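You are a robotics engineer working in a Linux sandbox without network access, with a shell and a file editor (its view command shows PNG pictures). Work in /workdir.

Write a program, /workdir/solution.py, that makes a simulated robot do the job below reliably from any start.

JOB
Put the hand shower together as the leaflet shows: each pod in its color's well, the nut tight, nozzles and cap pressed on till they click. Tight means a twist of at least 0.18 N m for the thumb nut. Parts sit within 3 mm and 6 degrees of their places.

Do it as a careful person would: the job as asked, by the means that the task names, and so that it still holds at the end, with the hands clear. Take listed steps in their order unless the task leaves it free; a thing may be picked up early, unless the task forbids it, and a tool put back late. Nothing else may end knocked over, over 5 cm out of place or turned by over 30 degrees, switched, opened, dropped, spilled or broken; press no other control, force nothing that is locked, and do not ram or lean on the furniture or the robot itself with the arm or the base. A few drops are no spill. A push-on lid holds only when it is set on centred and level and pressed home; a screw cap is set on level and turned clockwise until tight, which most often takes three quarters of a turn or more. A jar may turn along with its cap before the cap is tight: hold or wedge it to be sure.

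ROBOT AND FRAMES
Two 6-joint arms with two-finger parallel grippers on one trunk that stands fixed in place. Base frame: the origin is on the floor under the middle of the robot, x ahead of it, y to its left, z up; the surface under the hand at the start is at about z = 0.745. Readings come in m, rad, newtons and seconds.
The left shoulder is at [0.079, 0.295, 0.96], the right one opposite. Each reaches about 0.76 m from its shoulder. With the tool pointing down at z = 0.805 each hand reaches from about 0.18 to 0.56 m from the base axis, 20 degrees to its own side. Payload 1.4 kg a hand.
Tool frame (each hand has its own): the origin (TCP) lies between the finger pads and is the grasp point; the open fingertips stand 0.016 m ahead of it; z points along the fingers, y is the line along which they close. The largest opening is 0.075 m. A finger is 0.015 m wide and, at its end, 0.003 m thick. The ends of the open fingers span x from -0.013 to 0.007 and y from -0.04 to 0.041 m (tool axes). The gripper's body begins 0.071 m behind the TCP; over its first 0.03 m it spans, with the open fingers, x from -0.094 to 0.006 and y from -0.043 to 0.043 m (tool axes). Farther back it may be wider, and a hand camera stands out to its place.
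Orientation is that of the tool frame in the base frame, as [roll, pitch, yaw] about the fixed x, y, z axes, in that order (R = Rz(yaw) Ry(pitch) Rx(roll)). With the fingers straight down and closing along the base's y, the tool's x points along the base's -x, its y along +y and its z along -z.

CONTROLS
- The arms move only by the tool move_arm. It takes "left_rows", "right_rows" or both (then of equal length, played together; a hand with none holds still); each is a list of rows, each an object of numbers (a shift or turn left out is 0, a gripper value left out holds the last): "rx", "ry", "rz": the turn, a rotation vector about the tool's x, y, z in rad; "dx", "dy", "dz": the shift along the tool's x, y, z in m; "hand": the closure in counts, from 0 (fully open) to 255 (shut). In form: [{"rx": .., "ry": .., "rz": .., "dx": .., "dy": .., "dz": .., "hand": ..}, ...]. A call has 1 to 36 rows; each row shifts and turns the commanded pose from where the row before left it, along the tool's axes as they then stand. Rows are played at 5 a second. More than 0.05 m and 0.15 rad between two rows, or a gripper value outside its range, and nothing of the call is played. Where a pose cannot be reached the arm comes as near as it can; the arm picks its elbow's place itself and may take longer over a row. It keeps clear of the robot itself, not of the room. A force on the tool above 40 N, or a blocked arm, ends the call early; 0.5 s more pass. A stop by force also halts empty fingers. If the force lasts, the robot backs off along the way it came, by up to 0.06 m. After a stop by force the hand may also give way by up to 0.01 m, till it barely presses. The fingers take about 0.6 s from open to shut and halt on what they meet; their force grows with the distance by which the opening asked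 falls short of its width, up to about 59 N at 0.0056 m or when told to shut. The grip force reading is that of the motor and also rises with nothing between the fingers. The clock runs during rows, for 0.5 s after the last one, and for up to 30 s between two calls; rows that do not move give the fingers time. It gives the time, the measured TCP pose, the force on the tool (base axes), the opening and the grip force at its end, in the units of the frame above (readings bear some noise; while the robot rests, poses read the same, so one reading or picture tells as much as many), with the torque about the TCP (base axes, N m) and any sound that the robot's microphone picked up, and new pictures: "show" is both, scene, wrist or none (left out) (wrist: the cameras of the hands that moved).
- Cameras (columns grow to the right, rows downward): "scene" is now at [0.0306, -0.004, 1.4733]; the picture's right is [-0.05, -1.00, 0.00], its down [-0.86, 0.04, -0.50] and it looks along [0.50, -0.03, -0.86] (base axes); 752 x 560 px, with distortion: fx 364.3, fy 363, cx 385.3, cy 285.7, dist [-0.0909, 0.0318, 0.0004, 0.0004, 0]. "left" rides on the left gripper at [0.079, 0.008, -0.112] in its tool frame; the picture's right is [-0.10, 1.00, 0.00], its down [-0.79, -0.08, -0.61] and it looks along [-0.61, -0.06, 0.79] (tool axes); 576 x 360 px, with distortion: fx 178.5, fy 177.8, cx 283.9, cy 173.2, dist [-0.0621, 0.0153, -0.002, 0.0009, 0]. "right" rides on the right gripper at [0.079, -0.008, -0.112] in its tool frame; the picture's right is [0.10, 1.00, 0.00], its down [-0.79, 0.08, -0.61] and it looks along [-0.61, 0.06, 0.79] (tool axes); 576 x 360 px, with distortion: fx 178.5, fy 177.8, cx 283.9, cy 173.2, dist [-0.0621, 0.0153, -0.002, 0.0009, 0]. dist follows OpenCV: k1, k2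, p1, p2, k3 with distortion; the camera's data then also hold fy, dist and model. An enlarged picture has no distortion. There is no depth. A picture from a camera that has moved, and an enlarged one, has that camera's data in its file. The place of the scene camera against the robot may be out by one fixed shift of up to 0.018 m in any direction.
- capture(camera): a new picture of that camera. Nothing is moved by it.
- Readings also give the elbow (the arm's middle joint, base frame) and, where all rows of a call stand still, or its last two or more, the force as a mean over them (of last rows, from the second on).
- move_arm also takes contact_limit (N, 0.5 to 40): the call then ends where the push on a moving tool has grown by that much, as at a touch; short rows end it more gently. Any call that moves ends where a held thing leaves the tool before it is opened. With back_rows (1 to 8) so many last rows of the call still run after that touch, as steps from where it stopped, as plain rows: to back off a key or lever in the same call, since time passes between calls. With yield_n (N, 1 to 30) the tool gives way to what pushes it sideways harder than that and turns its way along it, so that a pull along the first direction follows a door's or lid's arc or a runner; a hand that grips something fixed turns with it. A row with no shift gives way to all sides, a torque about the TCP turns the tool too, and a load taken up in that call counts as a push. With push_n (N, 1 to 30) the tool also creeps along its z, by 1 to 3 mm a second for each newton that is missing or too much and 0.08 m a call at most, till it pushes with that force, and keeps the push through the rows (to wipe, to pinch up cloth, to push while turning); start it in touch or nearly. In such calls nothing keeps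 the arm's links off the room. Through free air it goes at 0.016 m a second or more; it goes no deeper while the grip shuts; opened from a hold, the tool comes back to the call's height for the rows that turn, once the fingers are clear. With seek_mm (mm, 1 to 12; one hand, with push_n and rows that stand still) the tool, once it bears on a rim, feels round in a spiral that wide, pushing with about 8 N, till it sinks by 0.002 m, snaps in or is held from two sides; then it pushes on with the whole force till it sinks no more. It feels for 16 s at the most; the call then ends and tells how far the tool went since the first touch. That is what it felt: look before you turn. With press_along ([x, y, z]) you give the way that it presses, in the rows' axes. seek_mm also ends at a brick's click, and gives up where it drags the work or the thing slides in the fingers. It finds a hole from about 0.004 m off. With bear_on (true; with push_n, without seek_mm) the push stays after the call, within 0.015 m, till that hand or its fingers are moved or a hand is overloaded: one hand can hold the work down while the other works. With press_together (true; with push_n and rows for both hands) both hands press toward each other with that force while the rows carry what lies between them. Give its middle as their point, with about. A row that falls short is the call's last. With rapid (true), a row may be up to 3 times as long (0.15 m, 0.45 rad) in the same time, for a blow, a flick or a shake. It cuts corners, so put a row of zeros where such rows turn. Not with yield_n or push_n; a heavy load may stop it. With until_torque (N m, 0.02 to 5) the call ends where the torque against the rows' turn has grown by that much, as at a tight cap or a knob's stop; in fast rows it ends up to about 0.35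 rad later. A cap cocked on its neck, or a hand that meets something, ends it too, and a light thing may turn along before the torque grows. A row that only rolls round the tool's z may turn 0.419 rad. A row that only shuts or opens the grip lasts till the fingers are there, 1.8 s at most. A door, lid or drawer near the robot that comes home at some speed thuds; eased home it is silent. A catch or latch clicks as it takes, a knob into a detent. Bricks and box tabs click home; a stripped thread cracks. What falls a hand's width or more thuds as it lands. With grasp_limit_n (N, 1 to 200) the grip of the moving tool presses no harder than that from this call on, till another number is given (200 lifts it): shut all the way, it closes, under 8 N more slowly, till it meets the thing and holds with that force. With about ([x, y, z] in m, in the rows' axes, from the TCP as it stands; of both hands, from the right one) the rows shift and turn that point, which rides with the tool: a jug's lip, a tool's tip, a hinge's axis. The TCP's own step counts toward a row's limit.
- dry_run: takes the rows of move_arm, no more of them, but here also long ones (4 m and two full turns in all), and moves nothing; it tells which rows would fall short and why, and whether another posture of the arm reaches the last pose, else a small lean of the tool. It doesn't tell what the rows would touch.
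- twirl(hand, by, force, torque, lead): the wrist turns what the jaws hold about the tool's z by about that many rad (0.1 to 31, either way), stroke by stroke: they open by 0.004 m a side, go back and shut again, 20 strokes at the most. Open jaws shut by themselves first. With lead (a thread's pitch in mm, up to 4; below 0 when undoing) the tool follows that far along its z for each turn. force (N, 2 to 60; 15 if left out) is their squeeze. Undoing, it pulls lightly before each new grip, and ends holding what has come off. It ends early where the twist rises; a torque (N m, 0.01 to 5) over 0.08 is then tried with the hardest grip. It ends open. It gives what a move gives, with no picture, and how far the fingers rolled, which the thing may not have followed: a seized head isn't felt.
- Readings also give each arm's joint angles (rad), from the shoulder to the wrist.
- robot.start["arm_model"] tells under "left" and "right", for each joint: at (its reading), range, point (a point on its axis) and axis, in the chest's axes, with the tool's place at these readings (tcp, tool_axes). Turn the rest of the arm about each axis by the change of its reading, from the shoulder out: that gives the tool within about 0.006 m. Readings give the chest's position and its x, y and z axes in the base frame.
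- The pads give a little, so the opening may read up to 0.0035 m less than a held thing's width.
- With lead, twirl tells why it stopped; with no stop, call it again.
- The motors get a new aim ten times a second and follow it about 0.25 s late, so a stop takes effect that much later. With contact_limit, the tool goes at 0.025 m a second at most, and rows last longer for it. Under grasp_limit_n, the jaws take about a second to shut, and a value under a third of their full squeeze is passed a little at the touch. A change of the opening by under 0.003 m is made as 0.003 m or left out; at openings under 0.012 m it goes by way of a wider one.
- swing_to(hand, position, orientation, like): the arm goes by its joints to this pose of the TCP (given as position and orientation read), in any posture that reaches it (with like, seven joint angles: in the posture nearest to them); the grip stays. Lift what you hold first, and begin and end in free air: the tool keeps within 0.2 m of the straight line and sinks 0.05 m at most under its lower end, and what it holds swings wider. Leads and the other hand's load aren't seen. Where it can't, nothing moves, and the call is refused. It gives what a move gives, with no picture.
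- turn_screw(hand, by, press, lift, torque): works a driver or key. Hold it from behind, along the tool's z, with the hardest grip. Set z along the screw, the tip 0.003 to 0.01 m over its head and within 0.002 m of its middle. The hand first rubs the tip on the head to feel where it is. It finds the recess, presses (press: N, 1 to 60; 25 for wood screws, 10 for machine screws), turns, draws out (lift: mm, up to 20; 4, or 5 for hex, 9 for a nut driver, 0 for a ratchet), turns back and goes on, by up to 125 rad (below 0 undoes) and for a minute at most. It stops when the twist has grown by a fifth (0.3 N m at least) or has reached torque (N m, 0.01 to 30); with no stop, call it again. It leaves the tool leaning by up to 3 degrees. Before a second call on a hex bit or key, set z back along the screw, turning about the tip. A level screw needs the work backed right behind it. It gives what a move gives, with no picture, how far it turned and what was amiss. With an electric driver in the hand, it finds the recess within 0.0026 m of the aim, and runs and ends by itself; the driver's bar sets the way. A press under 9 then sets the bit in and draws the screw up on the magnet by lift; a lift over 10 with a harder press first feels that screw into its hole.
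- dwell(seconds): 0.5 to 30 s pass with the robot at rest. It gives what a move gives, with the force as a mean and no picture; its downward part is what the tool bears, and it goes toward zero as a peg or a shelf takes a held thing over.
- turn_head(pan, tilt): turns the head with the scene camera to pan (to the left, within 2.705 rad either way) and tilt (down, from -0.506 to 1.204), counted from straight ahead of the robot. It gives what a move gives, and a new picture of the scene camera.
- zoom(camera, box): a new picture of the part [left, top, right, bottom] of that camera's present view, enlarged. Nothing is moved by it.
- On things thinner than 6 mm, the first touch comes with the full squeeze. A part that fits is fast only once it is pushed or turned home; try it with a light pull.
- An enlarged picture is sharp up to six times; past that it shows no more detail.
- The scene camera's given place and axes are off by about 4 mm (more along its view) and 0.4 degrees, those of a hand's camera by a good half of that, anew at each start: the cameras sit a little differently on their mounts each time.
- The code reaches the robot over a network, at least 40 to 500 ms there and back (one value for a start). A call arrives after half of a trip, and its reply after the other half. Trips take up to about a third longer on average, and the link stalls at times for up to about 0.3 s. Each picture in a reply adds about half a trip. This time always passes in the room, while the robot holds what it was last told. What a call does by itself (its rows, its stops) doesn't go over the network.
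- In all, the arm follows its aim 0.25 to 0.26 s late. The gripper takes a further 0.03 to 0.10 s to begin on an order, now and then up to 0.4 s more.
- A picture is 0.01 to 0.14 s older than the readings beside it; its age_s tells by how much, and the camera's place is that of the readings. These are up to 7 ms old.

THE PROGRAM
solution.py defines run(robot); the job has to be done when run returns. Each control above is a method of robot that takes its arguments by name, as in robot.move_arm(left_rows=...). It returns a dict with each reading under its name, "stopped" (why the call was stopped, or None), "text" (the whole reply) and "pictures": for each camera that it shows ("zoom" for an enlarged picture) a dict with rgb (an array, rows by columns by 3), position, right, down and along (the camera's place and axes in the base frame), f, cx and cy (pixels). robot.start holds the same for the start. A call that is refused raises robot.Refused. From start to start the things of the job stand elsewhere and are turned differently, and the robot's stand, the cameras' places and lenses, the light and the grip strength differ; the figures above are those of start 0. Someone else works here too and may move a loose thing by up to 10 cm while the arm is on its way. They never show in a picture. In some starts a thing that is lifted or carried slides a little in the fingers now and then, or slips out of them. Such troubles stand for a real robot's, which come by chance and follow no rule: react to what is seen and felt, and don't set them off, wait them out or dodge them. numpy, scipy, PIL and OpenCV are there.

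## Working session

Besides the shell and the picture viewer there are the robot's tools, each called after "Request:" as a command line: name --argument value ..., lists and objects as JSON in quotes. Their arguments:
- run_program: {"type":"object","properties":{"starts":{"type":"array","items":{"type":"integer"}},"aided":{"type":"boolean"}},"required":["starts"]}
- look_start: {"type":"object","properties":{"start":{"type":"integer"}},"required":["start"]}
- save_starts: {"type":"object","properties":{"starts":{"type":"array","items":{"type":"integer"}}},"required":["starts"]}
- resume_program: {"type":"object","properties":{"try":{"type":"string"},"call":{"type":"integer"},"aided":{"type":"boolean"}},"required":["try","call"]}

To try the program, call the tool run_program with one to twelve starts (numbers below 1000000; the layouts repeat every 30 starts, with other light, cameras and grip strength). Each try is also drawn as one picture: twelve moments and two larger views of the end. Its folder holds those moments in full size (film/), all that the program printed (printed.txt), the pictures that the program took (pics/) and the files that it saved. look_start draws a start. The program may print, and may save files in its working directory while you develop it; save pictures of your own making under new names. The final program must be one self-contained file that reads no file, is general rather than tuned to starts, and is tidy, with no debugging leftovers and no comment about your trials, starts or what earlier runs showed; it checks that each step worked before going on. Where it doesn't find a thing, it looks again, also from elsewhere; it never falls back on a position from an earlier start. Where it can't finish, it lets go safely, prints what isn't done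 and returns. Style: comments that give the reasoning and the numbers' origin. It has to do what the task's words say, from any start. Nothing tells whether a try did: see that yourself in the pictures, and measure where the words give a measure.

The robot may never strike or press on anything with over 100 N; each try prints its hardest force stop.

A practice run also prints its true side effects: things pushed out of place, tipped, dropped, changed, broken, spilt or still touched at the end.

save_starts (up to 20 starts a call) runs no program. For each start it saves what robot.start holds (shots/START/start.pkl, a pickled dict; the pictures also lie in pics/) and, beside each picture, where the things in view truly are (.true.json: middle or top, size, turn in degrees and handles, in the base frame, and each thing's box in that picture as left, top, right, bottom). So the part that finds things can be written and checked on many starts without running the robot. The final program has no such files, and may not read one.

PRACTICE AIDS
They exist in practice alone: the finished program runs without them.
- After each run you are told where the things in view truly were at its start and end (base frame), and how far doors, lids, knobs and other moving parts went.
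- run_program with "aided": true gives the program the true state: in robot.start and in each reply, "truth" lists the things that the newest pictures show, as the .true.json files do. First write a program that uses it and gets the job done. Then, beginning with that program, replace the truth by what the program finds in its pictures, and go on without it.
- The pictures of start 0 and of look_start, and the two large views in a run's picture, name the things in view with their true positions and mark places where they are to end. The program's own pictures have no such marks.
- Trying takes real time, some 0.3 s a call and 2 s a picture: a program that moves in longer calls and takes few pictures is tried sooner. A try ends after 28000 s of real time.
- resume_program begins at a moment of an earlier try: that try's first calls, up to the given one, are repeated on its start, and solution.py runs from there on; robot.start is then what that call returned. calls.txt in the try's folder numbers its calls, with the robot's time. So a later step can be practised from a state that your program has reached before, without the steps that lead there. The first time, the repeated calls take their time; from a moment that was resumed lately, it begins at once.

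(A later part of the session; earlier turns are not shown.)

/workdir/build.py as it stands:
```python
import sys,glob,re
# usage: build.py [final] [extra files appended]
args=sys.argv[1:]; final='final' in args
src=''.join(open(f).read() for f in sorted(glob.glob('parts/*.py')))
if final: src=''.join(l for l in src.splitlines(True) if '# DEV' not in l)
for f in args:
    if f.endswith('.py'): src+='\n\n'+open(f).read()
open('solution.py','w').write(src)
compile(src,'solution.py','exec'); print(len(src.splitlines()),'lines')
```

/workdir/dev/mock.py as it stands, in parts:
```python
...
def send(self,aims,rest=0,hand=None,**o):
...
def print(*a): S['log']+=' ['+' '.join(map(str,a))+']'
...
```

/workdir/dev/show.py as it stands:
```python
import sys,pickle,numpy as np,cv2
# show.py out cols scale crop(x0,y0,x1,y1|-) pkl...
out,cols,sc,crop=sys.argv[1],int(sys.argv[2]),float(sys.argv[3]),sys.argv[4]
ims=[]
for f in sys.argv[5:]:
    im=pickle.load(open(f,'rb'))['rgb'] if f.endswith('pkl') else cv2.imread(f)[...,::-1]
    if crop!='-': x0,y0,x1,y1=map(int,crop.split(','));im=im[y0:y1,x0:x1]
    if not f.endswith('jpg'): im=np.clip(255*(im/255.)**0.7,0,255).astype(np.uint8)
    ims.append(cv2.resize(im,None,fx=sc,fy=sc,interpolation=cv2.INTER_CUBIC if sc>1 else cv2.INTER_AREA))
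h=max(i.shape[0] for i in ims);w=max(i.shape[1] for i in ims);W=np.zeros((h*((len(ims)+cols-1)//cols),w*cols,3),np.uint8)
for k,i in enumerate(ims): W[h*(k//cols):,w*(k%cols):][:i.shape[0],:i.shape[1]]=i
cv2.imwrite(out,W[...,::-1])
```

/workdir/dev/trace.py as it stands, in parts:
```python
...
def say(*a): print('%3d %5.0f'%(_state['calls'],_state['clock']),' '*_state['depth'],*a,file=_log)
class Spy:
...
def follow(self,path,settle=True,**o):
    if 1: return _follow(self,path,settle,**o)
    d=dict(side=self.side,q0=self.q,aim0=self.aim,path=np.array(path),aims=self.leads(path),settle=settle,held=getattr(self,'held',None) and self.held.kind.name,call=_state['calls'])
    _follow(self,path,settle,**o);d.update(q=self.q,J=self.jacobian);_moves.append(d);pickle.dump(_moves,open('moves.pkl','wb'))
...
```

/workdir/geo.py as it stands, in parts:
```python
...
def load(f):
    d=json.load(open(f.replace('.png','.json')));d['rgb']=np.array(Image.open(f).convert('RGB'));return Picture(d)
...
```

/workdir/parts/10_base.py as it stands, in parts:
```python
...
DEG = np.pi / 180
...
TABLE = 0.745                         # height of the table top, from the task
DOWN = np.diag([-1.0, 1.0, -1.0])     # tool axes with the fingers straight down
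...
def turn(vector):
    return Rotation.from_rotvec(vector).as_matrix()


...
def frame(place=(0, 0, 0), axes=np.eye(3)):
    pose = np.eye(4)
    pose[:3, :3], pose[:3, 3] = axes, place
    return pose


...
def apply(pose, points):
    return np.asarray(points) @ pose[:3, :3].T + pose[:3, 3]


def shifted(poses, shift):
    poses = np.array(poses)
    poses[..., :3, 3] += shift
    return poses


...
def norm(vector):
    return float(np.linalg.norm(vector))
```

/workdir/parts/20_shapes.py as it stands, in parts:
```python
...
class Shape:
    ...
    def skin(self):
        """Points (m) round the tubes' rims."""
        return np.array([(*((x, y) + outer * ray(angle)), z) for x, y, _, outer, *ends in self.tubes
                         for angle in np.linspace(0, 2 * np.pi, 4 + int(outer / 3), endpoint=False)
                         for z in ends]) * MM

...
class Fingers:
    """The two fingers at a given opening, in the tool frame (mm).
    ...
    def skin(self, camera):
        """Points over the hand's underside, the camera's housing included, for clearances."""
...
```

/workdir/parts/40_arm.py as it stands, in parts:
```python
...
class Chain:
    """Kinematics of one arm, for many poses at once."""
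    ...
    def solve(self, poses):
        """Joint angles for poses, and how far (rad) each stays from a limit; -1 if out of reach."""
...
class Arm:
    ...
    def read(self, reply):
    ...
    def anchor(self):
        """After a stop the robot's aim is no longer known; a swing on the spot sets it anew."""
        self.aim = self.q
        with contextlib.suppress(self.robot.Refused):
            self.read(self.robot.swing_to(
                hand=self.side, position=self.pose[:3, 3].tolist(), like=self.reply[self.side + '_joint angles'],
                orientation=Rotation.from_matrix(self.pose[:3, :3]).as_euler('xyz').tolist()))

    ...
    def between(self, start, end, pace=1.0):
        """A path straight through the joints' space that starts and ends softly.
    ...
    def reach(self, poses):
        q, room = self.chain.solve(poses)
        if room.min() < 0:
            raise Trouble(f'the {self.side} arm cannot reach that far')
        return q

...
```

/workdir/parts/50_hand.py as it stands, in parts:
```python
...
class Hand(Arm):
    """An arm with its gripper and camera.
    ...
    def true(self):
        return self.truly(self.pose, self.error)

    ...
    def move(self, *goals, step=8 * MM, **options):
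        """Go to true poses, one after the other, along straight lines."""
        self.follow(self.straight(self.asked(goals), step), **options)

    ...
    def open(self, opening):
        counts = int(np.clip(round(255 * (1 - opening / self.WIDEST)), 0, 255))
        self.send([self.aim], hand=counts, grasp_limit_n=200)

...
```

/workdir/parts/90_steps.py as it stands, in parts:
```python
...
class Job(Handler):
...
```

```bash
cd /workdir && grep -n "inspect nozzle\|snap" runs/020_start107/log.txt | cut -c1-90; grep -n -B16 "inspect nozzle q0.64" runs/020_start107/log.txt | cut -c1-170;  F=$(grep "inspect nozzle" runs/020_start107/log.txt | awk '{printf "runs/020_start107/fit/%03d.jpg ", $1}'); ./py dev/show.py v/a.png 2 1.3 - $F; grep -B12 "not where it was" runs/020_start107/log.txt | sed -n '/^30[0-9]/p' | cut -c1-170
```

```text
593:481   857     TEXT move_arm ['heard: snap'] ['stopped', 'text', 'heard', 'truth', 'pic
600:486   861   inspect nozzle q0.64 n110 [ 0.1 -0.1  2.9 -0.0] model h 48.0
656:530   932     TEXT move_arm ['heard: snap'] ['stopped', 'text', 'heard', 'truth', 'pic
663:535   937   inspect nozzle q0.23 n109 [ 0.3 -0.2  4.0  0.0] model h 48.0
700:559   981     TEXT move_arm ['heard: snap'] ['stopped', 'text', 'heard', 'truth', 'pic
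707:564   986   inspect nozzle q0.77 n110 [ 0.0 -0.1  0.3 -0.0] model h 48.0
744:587  1034     TEXT move_arm ['heard: snap'] ['stopped', 'text', 'heard', 'truth', 'pic
751:592  1038   inspect nozzle q0.78 n110 [0.0 0.0 0.1 0.0] model h 48.0
780:611  1072     TEXT move_arm ['heard: snap'] ['stopped', 'text', 'heard', 'truth', 'pic
584-476   847    dip 0.01449 [ 3.1  0.1 24.8] tcp[290.5  29.6  77.9] foot[286.6  31.3  53.3] lean 2.7 F[-1.3  1.5  5.1] Mz -0.03 w 20.5
585-477   847     feel q0.68 n70 dx [ 0.1 -0.0 -0.2  0.0  0.1 -0.0] grip [ 3.2  0.1 24.6]
586-477   847     measure body q0.59 n317 dx [-0.3  0.4 -0.1  0.1 -0.1  1.3  0.1 -0.0] at [322.8  19.7] 75.0 err [ 5.3 -2.0 -2.6 -0.2  2.6]
587-477   847    gauge [ 2.2 -2.7] h 54.9 tcp[290.7  29.7  79.4] foot[286.7  31.4  54.9] lean 2.8 F[-1.3  1.5  5.1] Mz -0.03 w 20.5
588-478   853    stir [ 2.2 -2.7] [ 3.2  0.1 24.6] 0.006 tcp[290.4  28.5  79.4] foot[286.4  30.3  55.0] lean 3.1 F[-0.3 -0.3  6.8] Mz -0.03 w 20.5
589-479   855    press 8 tcp[291.5  28.9  78.2] foot[287.5  30.9  53.8] lean 3.4 F[-1.4  1.5  9.3] Mz -0.03 w 20.5
590-480   855     feel q0.66 n70 dx [ 0.0 -0.0  0.1  0.0  0.2 -0.0] grip [ 3.2  0.0 24.7]
591-480   855     measure body q0.61 n339 dx [ 0.7  0.0 -0.0 -0.2 -0.0  0.8  0.1 -0.1] at [323.5  19.7] 75.0 err [ 5.2 -2.0 -1.8 -0.1  2.5]
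592-480   855    gauge [ 2.1 -2.5] h 54.7 tcp[291.7  29.3  79.2] foot[287.6  31.2  54.7] lean 3.6 F[-1.4  1.5  9.3] Mz -0.03 w 20.5
593-481   857     TEXT move_arm ['heard: snap'] ['stopped', 'text', 'heard', 'truth', 'pictures']
594-481   857    press 14 tcp[293.4  26.6  73.3] foot[289.3  28.6  48.8] lean 3.4 F[-1.4  0.5 13.9] Mz 0.03 w 20.5
595-482   857     feel q0.52 n71 dx [ 0.2  0.0 -0.6  0.0 -0.0 -0.0] grip [ 3.4  0.1 24.0]
596-482   857     measure body q0.61 n285 dx [-0.3 -0.0 -0.2  0.1  0.0  0.6  0.1 -0.0] at [323.2  19.7] 74.8 err [ 5.2 -2.0 -1.2 -0.0  2.5]
597-482   857    gauge [ 0.2 -0.2] h 50.4 tcp[293.5  27.0  74.2] foot[289.2  29.0  50.4] lean 3.5 F[-1.4  0.5 13.9] Mz 0.03 w 20.5
598-485   861   move to [294.5  25.4 108.0] tcp[296.6  22.8 109.4] F[-0.7  0.4 -0.6] Mz -0.03 w 29.5
599-486   861   measure body q0.57 n904 dx [-1.3 -0.9 -0.1  0.2  0.1 -2.7 -0.4  0.1] at [321.9  18.7] 74.7 err [ 5.5 -1.8 -3.9 -0.5  2.6]
600:486   861   inspect nozzle q0.64 n110 [ 0.1 -0.1  2.9 -0.0] model h 48.0
300   478    dip 0.01365 [ 3.1 -0.1 38.1] tcp[309.2  70.2 100.9] foot[308.0  71.7  62.7] lean 2.9 F[-2.5  1.8  3.0] Mz -0.02 w 24.6
301   478     feel q0.31 n516 dx [ 1.4 -0.1 -0.6 -0.0  0.1  0.1] grip [ 4.5 -0.2 37.6]
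301   478    gauge [  5.3 -23.4] h 63.2 tcp[308.2  70.6 101.0] foot[306.4  70.9  63.2] lean 3.0 F[-2.5  1.8  3.0] Mz -0.02 w 24.6
302   480   move to [308.2  70.6 111.8] tcp[308.9  73.0 111.2] foot[307.1  73.4  73.4] lean 3.3 F[ 0.1  1.0 -2.0] Mz -0.01 w 24.6
303   482   move to [312.8  49.0 124.8] tcp[310.1  48.4 120.8] foot[308.7  46.5  83.1] lean 0.6 F[ 1.1  0.8 -0.7] Mz 0.00 w 24.6
303   482   peek right
304   485    move to [298.3 102.1 120.8] tcp[294.8 104.0 112.9] foot[293.1 101.6  75.2] lean 1.4 F[ 0.3 -2.0 -1.9] Mz 0.01 w 24.5
305   485   measure body q0.25 n880 dx [  1.8 -13.3  -1.8  -2.6  19.0  -9.8  -2.2   0.2] at [311.7  47.5] 61.7 err [  6.2 -15.1  -5.0   3.5  -2.2]
305   485  !! assemble Trouble('the body is not where it was')
305   485  PRINT Trouble: the body is not where it was.
```

View /workdir/v/a.png

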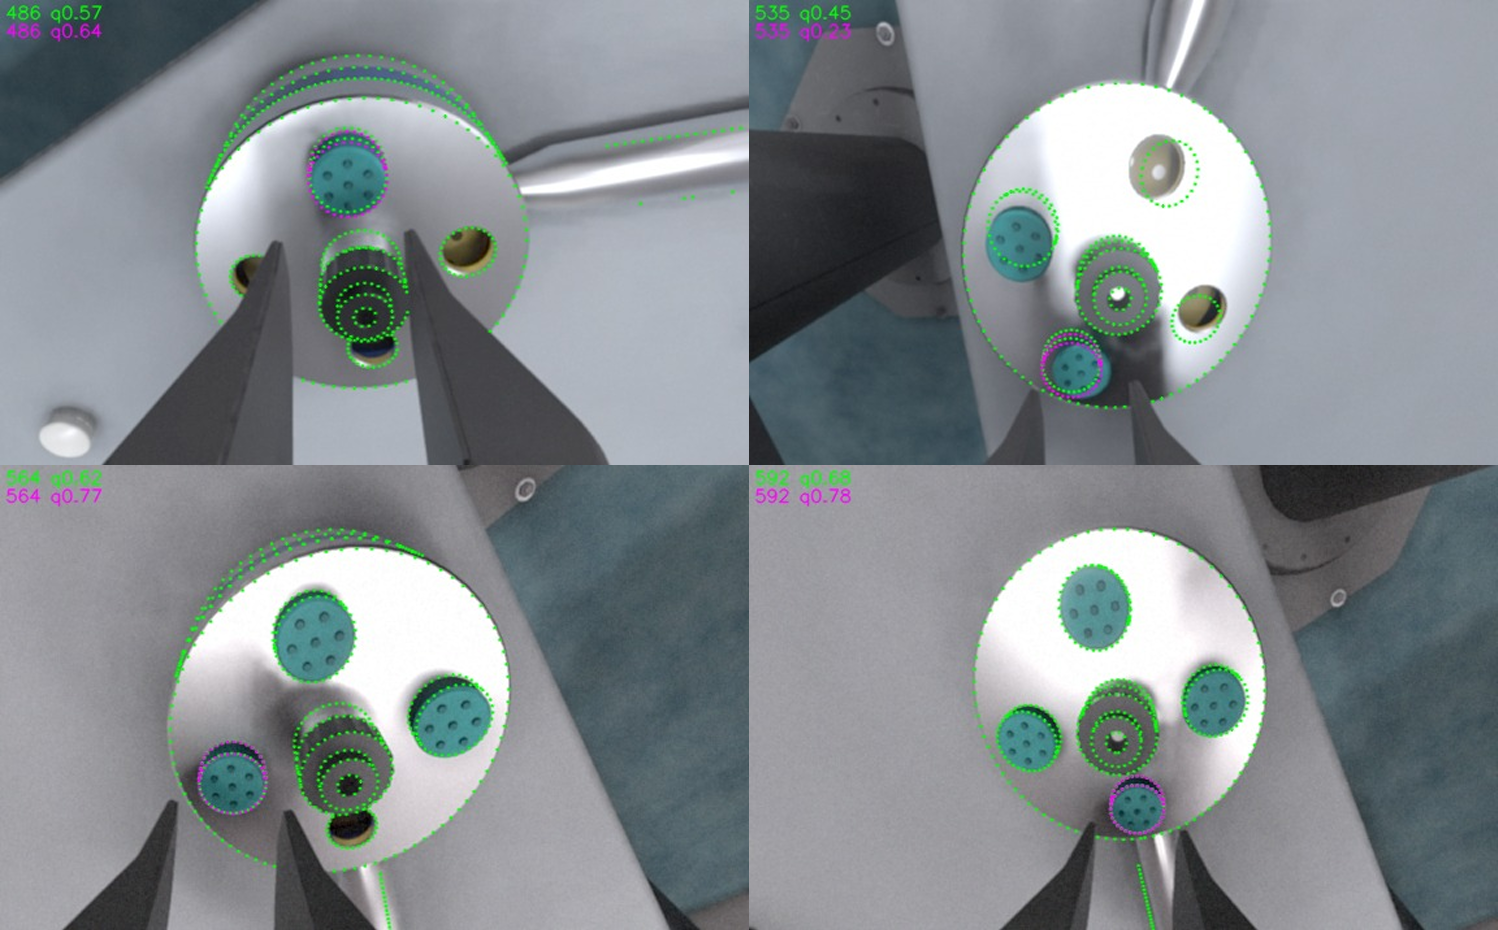

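```bash
cd /workdir && awk '$1>=276 && $1<=345' runs/020_start107/log.txt | grep -v "feel q0.[5-9]" | cut -c1-175 | head -64
```

```text
276   437    dip 0.0088 [ 2.1 -0.1 38.2] tcp[311.1  45.8  91.1] foot[309.9  43.5  52.9] lean 2.6 F[-0.9 -1.4  0.1] Mz 0.03 w 24.7
277   437    gauge [3.0 3.6] h 52.9 tcp[310.0  46.3  91.0] foot[308.8  43.9  52.9] lean 2.7 F[-0.9 -1.4  0.1] Mz 0.03 w 24.7
278   439    move to [312.4  48.1  80.2] tcp[313.2  47.2  86.6] foot[312.9  46.2  48.4] lean 0.7 F[3.0 3.4 2.0] Mz -0.01 w 24.7
279   439    gauge [-0.3  0.9] h 48.6 tcp[312.3  47.5  86.8] foot[312.1  46.6  48.6] lean 0.7 F[3.0 3.4 2.0] Mz -0.01 w 24.7
280   444    stir [-0.3  0.9] [ 2.1 -0.2 38.1] 0.008 tcp[312.9  47.1  86.4] foot[312.4  46.6  48.2] lean 0.2 F[1.8 1.8 0.5] Mz 0.04 w 24.7
281   444    gauge [0.3 0.6] h 48.5 tcp[312.0  47.4  86.7] foot[311.5  46.9  48.5] lean 0.2 F[1.8 1.8 0.5] Mz 0.04 w 24.7
282   449    stir [0.3 0.6] [ 2.2 -0.2 38.1] 0.012 tcp[312.1  47.3  86.5] foot[311.3  46.9  48.3] lean 0.4 F[-0.2 -0.6  1.3] Mz 0.01 w 24.7
283   449    gauge [ 1.6 -0.0] h 48.5 tcp[310.9  47.9  86.6] foot[310.2  47.5  48.5] lean 0.4 F[-0.2 -0.6  1.3] Mz 0.01 w 24.7
284   454    stir [ 1.6 -0.0] [ 2.2 -0.2 38.1] 0.016 tcp[312.1  47.5  86.8] foot[311.2  47.2  48.6] lean 0.6 F[0.8 0.7 0.7] Mz 0.05 w 24.7
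285   454    gauge [ 1.7 -0.3] h 48.8 tcp[311.0  48.1  87.0] foot[310.1  47.7  48.8] lean 0.6 F[0.8 0.7 0.7] Mz 0.05 w 24.7
286   456   move to [311.0  48.1 112.2] tcp[312.3  48.8 110.3] foot[311.4  48.4  72.1] lean 0.5 F[ 2.3  2.0 -0.7] Mz -0.01 w 24.7
287   458   move to [312.4  48.1 125.2] tcp[313.4  48.7 123.4] foot[312.6  48.0  85.2] lean 0.3 F[2.2 2.8 0.2] Mz 0.01 w 24.7
287   458   peek right
288   460    move to [301.1 102.4 123.4] tcp[299.4 105.7 119.9] foot[298.6 105.0  81.7] lean 0.3 F[ 1.3  2.1 -0.7] Mz 0.01 w 24.7
289   460   measure body q0.60 n694 dx [-0.2  0.0 -0.2  0.3 -0.1  0.6  0.4  0.4] at [311.7  47.5] 61.7 err [  6.2 -15.1  -5.0   3.5  -2.2]
289   460   slides_home right face plate
290   465    move to [313.1  49.6 106.2] tcp[308.2  68.4 108.3] foot[307.2  70.2  70.2] lean 3.7 F[0.4 4.2 1.3] Mz 0.02 w 24.7
291   465    gauge [  5.2 -22.9] h 70.6 tcp[307.4  68.7 108.6] foot[306.5  70.4  70.6] lean 3.7 F[0.4 4.2 1.3] Mz 0.02 w 24.7
292   467    move to [313.3  49.8 106.1] tcp[308.9  68.9 105.7] foot[308.0  70.8  67.6] lean 4.0 F[-2.3  2.0  0.3] Mz -0.03 w 24.7
293   467     feel q0.43 n518 dx [ 1.0 -0.1 -0.2 -0.0  0.2 -0.2] grip [ 3.4 -0.3 37.8]
293   467    gauge [  4.9 -22.9] h 68.2 tcp[308.0  69.4 106.1] foot[306.7  70.4  68.2] lean 3.8 F[-2.3  2.0  0.3] Mz -0.03 w 24.7
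294   470    move to [313.7  50.7 105.9] tcp[309.2  69.2 105.9] foot[308.0  70.1  68.0] lean 3.8 F[-0.1  4.7  0.5] Mz 0.02 w 24.7
295   470     feel q0.43 n518 dx [ 0.0  0.1  0.1 -0.0  0.2 -0.0] grip [ 3.4 -0.3 37.9]
295   470    gauge [  4.6 -23.1] h 68.4 tcp[308.4  69.6 106.4] foot[307.1  70.6  68.4] lean 3.6 F[-0.1  4.7  0.5] Mz 0.02 w 24.7
296   473    move to [313.7  50.5 106.0] tcp[309.3  69.3 105.3] foot[308.1  70.3  67.3] lean 3.7 F[-0.4  4.3  0.2] Mz 0.03 w 24.7
297   473     feel q0.40 n517 dx [ 0.2 -0.1 -0.1  0.0  0.4 -0.2] grip [ 3.6 -0.3 37.8]
297   473    gauge [  4.4 -22.8] h 67.8 tcp[308.6  69.4 105.7] foot[307.3  70.3  67.8] lean 3.4 F[-0.4  4.3  0.2] Mz 0.03 w 24.7
298   476    move to [313.6  50.5 105.9] tcp[309.2  68.7 107.4] foot[308.0  69.6  69.5] lean 3.5 F[-0.7  3.8  0.9] Mz -0.01 w 24.6
299   476    gauge [  4.5 -23.0] h 69.6 tcp[308.3  68.9 107.8] foot[307.2  70.5  69.6] lean 3.0 F[-0.7  3.8  0.9] Mz -0.01 w 24.6
300   478    dip 0.01365 [ 3.1 -0.1 38.1] tcp[309.2  70.2 100.9] foot[308.0  71.7  62.7] lean 2.9 F[-2.5  1.8  3.0] Mz -0.02 w 24.6
301   478     feel q0.31 n516 dx [ 1.4 -0.1 -0.6 -0.0  0.1  0.1] grip [ 4.5 -0.2 37.6]
301   478    gauge [  5.3 -23.4] h 63.2 tcp[308.2  70.6 101.0] foot[306.4  70.9  63.2] lean 3.0 F[-2.5  1.8  3.0] Mz -0.02 w 24.6
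302   480   move to [308.2  70.6 111.8] tcp[308.9  73.0 111.2] foot[307.1  73.4  73.4] lean 3.3 F[ 0.1  1.0 -2.0] Mz -0.01 w 24.6
303   482   move to [312.8  49.0 124.8] tcp[310.1  48.4 120.8] foot[308.7  46.5  83.1] lean 0.6 F[ 1.1  0.8 -0.7] Mz 0.00 w 24.6
303   482   peek right
304   485    move to [298.3 102.1 120.8] tcp[294.8 104.0 112.9] foot[293.1 101.6  75.2] lean 1.4 F[ 0.3 -2.0 -1.9] Mz 0.01 w 24.5
305   485   measure body q0.25 n880 dx [  1.8 -13.3  -1.8  -2.6  19.0  -9.8  -2.2   0.2] at [311.7  47.5] 61.7 err [  6.2 -15.1  -5.0   3.5  -2.2]
305   485  !! assemble Trouble('the body is not where it was')
305   485  PRINT Trouble: the body is not where it was.
305   485  withdraw
306   487   move to [294.0 104.1 144.0] tcp[295.2 106.6 148.7] foot[293.8 104.8 111.0] lean 0.5 F[-0.5 -1.5  0.5] Mz -0.03 w 24.5
306   487   put right T[ 398.2 -478.5]
307   493    travel right to [ 399.7 -479.7   92.8] tcp[ 401.4 -478.3   89.6] foot[ 399.7 -477.4   51.8] lean 0.5 F[ 1.1  0.3 -0.4] Mz 0.03 w 24.5
308   493    feel q0.46 n529 dx [-0.5  0.2  1.1 -0.3  2.1 -0.0] grip [ 3.9 -0.1 38.7]
309   495    move to [ 398.0 -478.5   46.9] tcp[ 395.9 -477.0   43.8] foot[ 395.6 -476.9    4.9] lean 0.7 F[0.1 0.6 0.9] Mz 0.01 w 24.5
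310   497    move to [ 398.0 -478.5   33.9] tcp[ 396.8 -476.9   37.8] foot[ 396.7 -476.8   -1.1] lean 0.4 F[-1.5  0.9  4.9] Mz 0.01 w 24.5
313   500    move to [ 397.4 -475.8   63.1] tcp[ 397.2 -475.4   62.9] F[ 0.1 -0.1 -0.7] Mz -0.02 w 33.5
314   500    measure face plate q0.35 n574 dx [ 0.3  0.2  1.0 -1.2 -1.0 -1.5 -0.4  1.0] at [ 397.0 -476.6] 60.9 err [  5.0 -16.1  -6.5   3.1  -1.2]
314   500  survey
322   504   find  8 body@[321.2  13.2] face plate@[ 395.0 -459.2] thumb nut@[ 499.0 -411.4] nozzle@[ 568.8 -397.6] nozzle@[ 290.6 -257.9] nozzle@[475.8 157.2] cap@[ 358.6 -178
322   504  assemble
322   504   take right face plate@[ 395.0 -459.2] (-0.6713,0,1)
322   504    approach right face plate@[ 395.0 -459.2] (-0.6713,0,1)
323   513     travel right to [ 395.8 -459.8   61.0] tcp[ 395.6 -459.8   60.5] F[ 0.1  0.2 -0.1] Mz 0.02 w 33.5
325   514     measure face plate q0.51 n532 dx [  1.3 -10.4  -0.2  -0.7   6.0   1.1   0.0  -0.3] at [ 396.3 -469.6] 65.8 err [  4.4 -10.2  -5.4   3.1  -1.5]
326   517    move to [ 397.1 -470.2   37.0] tcp[ 398.2 -468.3   37.4] F[-0.7  0.8 -0.1] Mz -0.03 w 39.5
327   517    measure face plate q0.54 n524 dx [-0.7 -0.9 -0.0  1.0  1.3  1.0  0.2 -0.0] at [ 395.6 -470.5] 65.8 err [ 5.4 -8.9 -4.4  3.2 -1.5]
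328   519    move to [ 394.5 -473.2   36.1] tcp[ 396.1 -471.9   36.4] F[0.3 0.2 0.8] Mz 0.02 w 39.5
329   519    measure face plate q0.54 n526 dx [ 0.2 -0.8 -0.2 -0.1  0.5  0.0  0.2 -0.0] at [ 395.8 -471.3] 65.6 err [ 5.4 -8.4 -4.4  3.4 -1.5]
330   520    shut tcp[ 396.4 -471.5   36.5] F[ 1.5 -0.5  0.1] Mz -0.01 w 24.6
331   522    move to [ 396.4 -471.5   81.5] tcp[ 397.9 -471.6   79.3] foot[ 397.4 -471.2   42.8] lean 0.1 F[ 1.2 -0.9 -0.6] Mz 0.00 w 24.6
333   528   travel right to [321.7  14.0 123.6] tcp[321.3  13.9 122.1] foot[320.7  13.2  85.5] lean 0.1 F[-0.6 -0.9 -1.6] Mz 0.00 w 24.6
335   530   move to [321.9  14.0 123.5] tcp[322.0  14.2 123.4] foot[321.4  13.5  86.9] lean 0.1 F[ 1.1  2.6 -0.1] Mz 0.00 w 24.6
335   530   peek right
```

```bash
cd /workdir && for n in 90 91 103 107; do echo == $n; awk '/slides_home .* face plate/{f=1} /inspect face/{f=0} f' runs/020_start$n/log.txt | awk -v n=$n 'n!=107 || $1>335' | grep "gauge\|stir\|dip\|move" | sed 's/tcp\[[^]]*\]//; s/foot\[[^]]*\]//; s/Mz.*//; s/  */ /g' | cut -d' ' -f3- | sed 's/stir \[.*\] \[.*\] \(0.0[0-9]*\) /stir \1 /; s/move to \[[^]]*\]/move/' | tr '\n' ';' | cut -c1-1200; echo; done; for n in 90 91 103 107; do awk '/(slides|clicks)_home/{k=$5" "$6; c=0;i=0} / stir /{c++} / inch /{i++} /inspect/{if(k!="")printf "%s s%d i%d; ", k,c,i; k=""}' runs/020_start$n/log.txt; echo; done;  ./py dev/show.py v/a.png 3 1 - runs/020_start107/fit/{279,285,289}.jpg
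```

```text
== 90
move lean 0.2 F[-1.4 -1.6 -0.7] ;gauge [-5.2 1.8] h 63.5 lean 0.3 F[-1.4 -1.6 -0.7] ;move lean 0.2 F[-0.3 -0.2 -0.4] ;gauge [-5.5 1.8] h 63.7 lean 0.2 F[-0.3 -0.2 -0.4] ;move lean 0.2 F[0.3 1.2 0.2] ;gauge [-5.7 1.3] h 64.0 lean 0.2 F[0.3 1.2 0.2] ;move lean 1.0 F[-2.1 -1.4 -1.5] ;gauge [-2.0 3.7] h 59.0 lean 0.9 F[-2.1 -1.4 -1.5] ;move lean 0.2 F[-1.1 -1.0 -0.1] ;gauge [-6.0 1.9] h 64.0 lean 0.2 F[-1.1 -1.0 -0.1] ;dip 0.008046 [-0.5 -0.1 37.3] lean 0.3 F[-2.4 -1.8 3.9] ;gauge [-6.0 1.7] h 62.4 lean 0.3 F[-2.4 -1.8 3.9] ;move lean 0.2 F[-0.9 -2.1 -1.0] ;move lean 0.8 F[ 2.7 2.9 -0.2] ;move lean 1.2 F[-2.7 -2.0 0.2] ;move lean 0.2 F[0.4 0.7 0.7] ;gauge [-7.2 0.4] h 64.7 lean 0.3 F[0.4 0.7 0.7] ;move lean 0.5 F[ 0.9 -0.2 -0.6] ;gauge [-4.8 1.4] h 63.7 lean 0.4 F[ 0.9 -0.2 -0.6] ;gauge [-0.2 0.1] h 64.7 lean 1.4 F[ 0.7 0.7 -1.0] ;dip 0.008687 [-0.4 -0.2 37.2] lean 2.1 F[-1.9 -2.0 0.6] ;gauge [-0.3 1.9] h 49.7 lean 2.0 F[-1.9 -2.0 0.6] ;move lean 0.4 F[2.9 4.9 0.8] ;gauge [-2.8 0.1] h 40.0 lean 1.0 F[2.9 4.9 0.8] ;move lean 1.0 F[0.1 1.7 5.8] ;gauge [-1.8 0.1] h 36.7 lean 0.9 F[0.1 1.7 5.8] ;move F[ 0.5 1.7 -0.5] ;

== 91
move lean 0.4 F[-0.6 -0.2 -0.4] ;gauge [ 1.8 -0.9] h 66.5 lean 0.3 F[-0.6 -0.2 -0.4] ;gauge [-0.7 -1.4] h 66.2 lean 0.5 F[ 0.0 0.1 -1.0] ;dip 0.01019 [-0.4 0.1 36.9] lean 1.6 F[-0.5 -0.6 0.0] ;gauge [1.8 1.3] h 56.5 lean 1.6 F[-0.5 -0.6 0.0] ;move lean 0.3 F[0.3 0.1 0.9] ;gauge [0.3 1.0] h 40.2 lean 0.4 F[0.3 0.1 0.9] ;move lean 0.4 F[ 1.0 -0.0 4.7] ;gauge [0.1 0.4] h 35.9 lean 1.0 F[ 1.0 -0.0 4.7] ;move F[-0.2 1.0 -1.0] ;

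== 103
move lean 0.2 F[ 1.1 0.9 -1.0] ;gauge [ 1.1 -1.9] h 63.7 lean 0.9 F[ 1.1 0.9 -1.0] ;gauge [-2.3 -1.7] h 63.3 lean 0.8 F[-0.5 -1.1 -1.4] ;gauge [-1.3 -0.3] h 63.9 lean 1.3 F[-1.3 -1.8 -1.4] ;dip 0.007853 [ 1.5 0.2 38.3] lean 1.6 F[-1.1 -1.5 1.5] ;gauge [-1.0 0.3] h 60.7 lean 1.7 F[-1.1 -1.5 1.5] ;stir 0.008 lean 2.0 F[-0.8 -1.8 -0.8] ;gauge [-1.9 0.8] h 54.2 lean 2.1 F[-0.8 -1.8 -0.8] ;move lean 0.9 F[ 3.8 2.7 -1.1] ;gauge [-2.9 0.6] h 41.4 lean 1.1 F[ 3.8 2.7 -1.1] ;move lean 1.1 F[ 0.7 -1.0 4.5] ;gauge [-2.2 -0.2] h 38.4 lean 1.1 F[ 0.7 -1.0 4.5] ;move F[-0.3 -0.4 -0.5] ;

== 107
move lean 0.3 F[-0.7 0.3 -0.4] ;move lean 0.2 F[ 0.0 0.1 -0.8] ;gauge [-1.0 -1.4] h 64.5 lean 0.5 F[ 0.0 0.1 -0.8] ;dip 0.008489 [ 0.8 0.0 36.5] lean 1.8 F[-0.7 -1.4 -0.1] ;gauge [1.9 0.7] h 55.7 lean 1.9 F[-0.7 -1.4 -0.1] ;move lean 0.6 F[ 3.2 3.6 -1.4] ;gauge [-0.3 0.2] h 39.7 lean 0.5 F[ 3.2 3.6 -1.4] ;move lean 0.2 F[-0.2 -0.7 3.5] ;gauge [-0.9 0.4] h 35.2 lean 0.2 F[-0.2 -0.7 3.5] ;move F[-0.6 -0.1 -0.5] ;

white pod s0 i1; black pod s0 i2; orange pod s0 i0; spacer ring s0 i1; spreader plate s0 i0; rotor  s0 i0; face plate s0 i1; thumb nut s0 i2; 
white pod s0 i1; black pod s0 i0; orange pod s0 i2; spacer ring s0 i2; spreader plate s0 i0; rotor  s0 i1; face plate s0 i1; thumb nut s0 i1; nozzle  s0 i1; nozzle  s0 i1; nozzle  s0 i4; nozzle  s0 i1; cap  s0 i2; 
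white pod s0 i1; black pod s0 i4; orange pod s0 i2; spacer ring s0 i4; spreader plate s0 i4; rotor  s0 i3; face plate s1 i2; thumb nut s0 i0; nozzle  s0 i0; nozzle  s0 i1; 
white pod s0 i2; black pod s0 i3; orange pod s0 i2; spacer ring s0 i0; spreader plate s0 i1; rotor  s0 i2; face plate s0 i0; thumb nut s0 i1; nozzle  s1 i4; nozzle  s0 i0; nozzle  s0 i1; nozzle  s0 i2; cap  s0 i1; 
```

View /workdir/v/a.png

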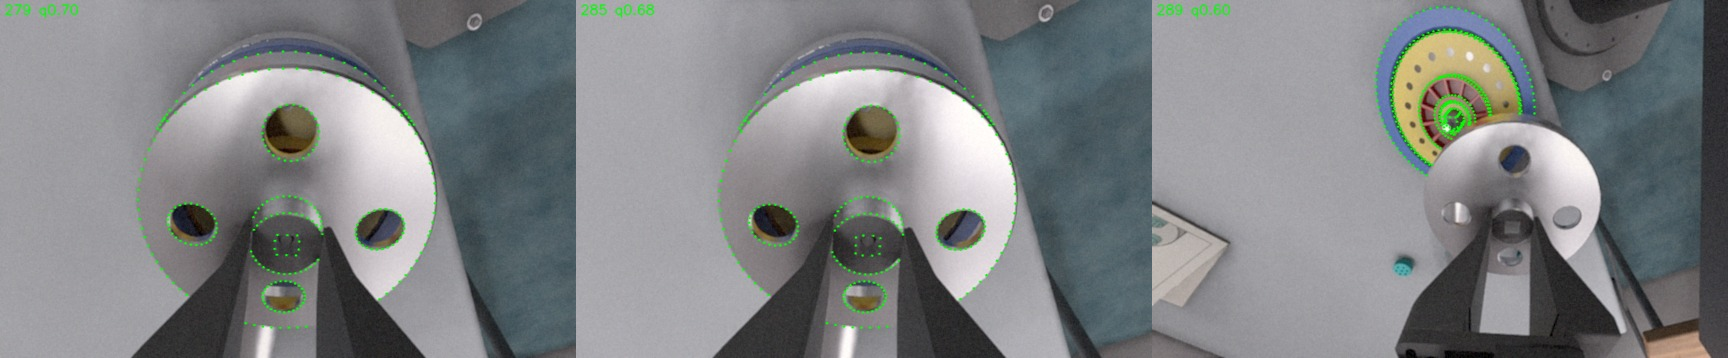

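```bash
cd /workdir && cat > dev/c8.py <<'E'
import glob,pickle,sys,json
exec(''.join(open(f).read() for f in sorted(glob.glob('/workdir/parts/*.py'))))
np.set_printoptions(precision=1,suppress=True,linewidth=200)
rows=[]
for n in range(30):
    st=pickle.load(open(f'/workdir/shots/{n}/start.pkl','rb'));hubs=[Chain(st,s).hub for s in('left','right')]
    for t in json.load(open(f'/workdir/shots/{n}/pics/000_scene.true.json'))['things']:
        if any(w in t['name'] for w in('pod','spacer','spreader','rotor','face','nozzle','nut','cap')):
            rows.append((min(norm(np.array(t['centre'][:2])-h) for h in hubs),n,t['name'],t['centre'][:2]))
for r in sorted(rows)[::-1][:16]: print('%.3f'%r[0],*r[1:])
class R: start=st
h=Hand(R,'left')
for roll in (0,30,60,90):
  for tilt in (45,50,53,56,60,65,70,75):
    axes=turn((0,-tilt*DEG,0))@DOWN@turn((0,0,roll*DEG));rs=np.arange(0.6,0.8,0.002)
    P=np.array([frame(np.r_[h.hub+(r,0),TABLE+0.009]-axes@Hand.TIP,axes) for r in rs]);q,room=h.chain.solve(P)
    i=np.flatnonzero(room>0.03).max();sk=Fingers(0.03).skin(h.mount);low=(apply(P[i],sk)[:,2]-TABLE)*1e3
    print(roll,tilt,'reach %.3f'%rs[i],'elbow',q[i,2].round(2),'cam %.0f body %.0f fingers %.0f'%(low[-18:].min(),low[-48:-18].min(),low[:-48].min()))
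E
./py dev/c8.py
```

```text
0.735 12 spreader plate [0.795, 0.325]
0.727 12 spray nozzle [0.741, -0.045]
0.693 25 face plate [0.752, -0.257]
0.687 28 spreader plate [0.746, 0.263]
0.683 20 thumb nut [0.706, -0.078]
0.672 28 orange filter pod [0.694, 0.078]
0.672 6 spray nozzle [0.668, -0.014]
0.665 13 spray nozzle [0.668, 0.03]
0.653 6 spreader plate [0.708, 0.38]
0.637 11 spreader plate [0.687, 0.41]
0.635 27 face plate [0.695, -0.31]
0.635 29 spray nozzle [0.655, 0.079]
0.632 11 face plate [0.691, -0.272]
0.630 13 spray nozzle [0.669, -0.14]
0.624 0 spray nozzle [0.65, -0.096]
0.623 13 spray nozzle [0.682, -0.262]
0 45 reach 0.684 elbow 0.38 cam 30 body 65 fingers 5
0 50 reach 0.702 elbow 0.38 cam 17 body 59 fingers 5
0 53 reach 0.712 elbow 0.38 cam 8 body 55 fingers 5
0 56 reach 0.722 elbow 0.33 cam -1 body 52 fingers 4
0 60 reach 0.732 elbow 0.41 cam -13 body 46 fingers 4
0 65 reach 0.746 elbow 0.24 cam -28 body 40 fingers 4
0 70 reach 0.754 elbow 0.4 cam -43 body 33 fingers 4
0 75 reach 0.762 elbow 0.34 cam -57 body 26 fingers 4
30 45 reach 0.688 elbow 0.37 cam 37 body 50 fingers -1
30 50 reach 0.706 elbow 0.34 cam 24 body 43 fingers -1
30 53 reach 0.716 elbow 0.3 cam 17 body 39 fingers -2
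30 56 reach 0.724 elbow 0.38 cam 9 body 34 fingers -2
30 60 reach 0.736 elbow 0.24 cam -2 body 28 fingers -3
30 65 reach 0.746 elbow 0.39 cam -16 body 21 fingers -3
30 70 reach 0.756 elbow 0.31 cam -31 body 13 fingers -4
30 75 reach 0.762 elbow 0.34 cam -45 body 6 fingers -4
60 45 reach 0.698 elbow 0.41 cam 59 body 40 fingers -4
60 50 reach 0.714 elbow 0.41 cam 49 body 32 fingers -5
60 53 reach 0.724 elbow 0.33 cam 42 body 28 fingers -5
60 56 reach 0.732 elbow 0.33 cam 36 body 23 fingers -6
60 60 reach 0.742 elbow 0.24 cam 27 body 16 fingers -7
60 65 reach 0.750 elbow 0.39 cam 16 body 8 fingers -7
60 70 reach 0.758 elbow 0.32 cam 4 body 0 fingers -8
60 75 reach 0.762 elbow 0.33 cam -8 body -8 fingers -8
90 45 reach 0.714 elbow 0.35 cam 91 body 38 fingers -3
90 50 reach 0.728 elbow 0.35 cam 83 body 30 fingers -4
90 53 reach 0.736 elbow 0.29 cam 78 body 25 fingers -5
90 56 reach 0.742 elbow 0.35 cam 73 body 20 fingers -6
90 60 reach 0.750 elbow 0.28 cam 65 body 14 fingers -6
90 65 reach 0.756 elbow 0.36 cam 56 body 5 fingers -7
90 70 reach 0.760 elbow 0.37 cam 46 body -3 fingers -7
90 75 reach 0.762 elbow 0.31 cam 36 body -11 fingers -9
```

```bash
cd /workdir && cat > dev/e22.py <<'E'
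def run(robot):
    job=Job(Spy(robot));h=job.hands[0];robot=job.robot
    G=frame((0.36,0.25,TABLE+0.16),DOWN);q0=h.reach(G)[0]
    def drift(tag):
        out=[]
        for sgn in (1,-1):
            amp=np.array([15,50,35,32,32,25])*1e-3
            h.follow(h.between(h.q,q0))
            mid=q0+h.PLAY.mean(0)
            for j in ([0,1,4],[2,5],[3]):
                m=np.zeros(6);m[j]=1
                sh=np.repeat(np.linspace(1,0.25,12)*(-1)**np.arange(12)*sgn,2)
                h.send([*mid+np.outer(sh,amp*m),mid],rest=1)
            out.append(h.q-q0)
        d=np.mean(out,0);say(tag,'dq',d*1e3,'+-',np.ptp(out,axis=0)*500,'dp',h.jacobian@d*1e3)
    drift('start')
    h.move(shifted(G,(0.05,0.03,-0.04)),settle=False);h.anchor();drift('swing')
    h.move(shifted(G,(-0.05,0.0,0.04)),settle=False);h.anchor();drift('swing')
    for swing in (False,True,False,True):
        if not swing: h.anchor=lambda:setattr(h,'aim',h.q)
        else: del h.anchor
        try: h.follow(h.between(h.q,q0+(0.3,-0.2,0.1,0,0,0.9)),until_torque=0.02)
        except Stopped: pass
        drift('stop swing=%s'%swing)
E
python3 build.py dev/trace.py dev/e22.py
```

```text
1909 lines
```

Request:
run_program --starts '[90]'

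```text
start 90: the program ran to its end; ended at 293 s after 64 calls; force stops 0; side effects: none; picture: runs/023_start90/film.png
truly, at the start (base frame, m): hand shower body middle [0.51, -0.078, 0.783], turned -82.0 degrees; white filter pod middle [0.305, 0.011, 0.758], turned -67.0 degrees; black filter pod middle [0.409, 0.202, 0.758], turned 65.0 degrees; orange filter pod middle [0.331, 0.173, 0.758], turned 130.0 degrees; spacer ring middle [0.6, 0.205, 0.754], turned 47.0 degrees; spreader plate middle [0.655, 0.383, 0.754], turned -4.0 degrees; rotor middle [0.378, 0.436, 0.752], turned -178.0 degrees; face plate middle [0.427, -0.378, 0.76], turned -101.0 degrees; spray nozzle middle [0.325, -0.051, 0.754], turned 175.0 degrees; spray nozzle middle [0.339, -0.186, 0.754], turned 107.0 degrees; spray nozzle middle [0.289, -0.168, 0.754], turned 170.0 degrees; spray nozzle middle [0.65, -0.096, 0.754], turned 117.0 degrees; thumb nut middle [0.307, -0.102, 0.754], turned -84.0 degrees; center cap middle [0.68, -0.296, 0.752], turned -70.0 degrees; glass shade middle [0.37, -0.645, 0.775], turned -73.0 degrees; glass shade middle [0.545, -0.585, 0.775], turned -90.0 degrees
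truly, at the end (base frame, m): hand shower body middle [0.51, -0.078, 0.783], turned -82.0 degrees; white filter pod middle [0.305, 0.011, 0.758], turned -67.0 degrees; black filter pod middle [0.409, 0.202, 0.758], turned 65.0 degrees; orange filter pod middle [0.331, 0.173, 0.758], turned 130.0 degrees; spacer ring middle [0.6, 0.205, 0.754], turned 47.0 degrees; spreader plate middle [0.655, 0.383, 0.754], turned -4.0 degrees; rotor middle [0.378, 0.436, 0.752], turned -178.0 degrees; face plate middle [0.427, -0.378, 0.76], turned -101.0 degrees; spray nozzle middle [0.325, -0.051, 0.754], turned 175.0 degrees; spray nozzle middle [0.339, -0.186, 0.754], turned 107.0 degrees; spray nozzle middle [0.289, -0.168, 0.754], turned 170.0 degrees; spray nozzle middle [0.65, -0.096, 0.754], turned 117.0 degrees; thumb nut middle [0.307, -0.102, 0.754], turned -84.0 degrees; center cap middle [0.68, -0.296, 0.752], turned -70.0 degrees; glass shade middle [0.37, -0.645, 0.775], turned -73.0 degrees; glass shade middle [0.545, -0.585, 0.775], turned -90.0 degrees
```

```bash
cd /workdir && grep -v TEXT runs/023_start90/log.txt | cut -c1-200
```

```text
  8    38  start dq [ 1.4  3.7  0.5 -1.3 -1.1  1.4] +- [0.1 0.5 0.3 2.5 0.6 1.7] dp [-0.2 -0.6 -1.2 -0.6  3.1 -0.0]
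  9    40  move to [410.0 280.0 120.0] tcp[408.2 280.3 117.7] F[-3.2 -0.5  0.1] Mz 0.05 w 74.9
 18    79  swing dq [2.6 1.6 1.4 0.0 0.4 1.8] +- [1.3 2.0 3.9 2.2 0.0 2.4] dp [-0.6 -0.7 -0.8  0.8  3.0 -0.8]
 19    81  move to [310.0 250.0 200.0] tcp[311.6 250.3 202.1] F[2.4 0.4 0.9] Mz -0.05 w 74.9
 28   120  swing dq [-1.3 -0.8 -1.3  4.6 -1.2 -1.1] +- [1.2 1.0 0.5 2.7 0.8 1.2] dp [-0.6  0.3  0.7 -0.8  2.6  0.2]
 37   164  stop swing=False dq [ 1.1 -2.2 -1.3 -0.3 -0.9 -2.7] +- [0.2 3.4 3.0 0.3 1.1 0.2] dp [ 0.5 -0.5  0.9 -1.4 -3.7 -3.8]
 46   207  stop swing=True dq [-0.3 -4.5 -0.5  0.3  0.2 -1.9] +- [1.7 2.1 1.5 0.4 0.2 1.5] dp [ 0.3  0.2  1.4 -0.5 -4.7 -1.6]
 55   251  stop swing=False dq [-2.3 -2.6  5.8  1.2 -2.3 -2.3] +- [0.5 1.8 2.0 3.0 0.7 1.3] dp [-1.9  0.7 -0.3 -1.6  4.7 -0.0]
 64   293  stop swing=True dq [-2.1  2.3  3.1  0.3 -0.3 -3.4] +- [2.3 0.6 0.1 0.3 0.4 0.3] dp [-1.1  0.9 -1.2  0.5  5.7 -1.3]
```

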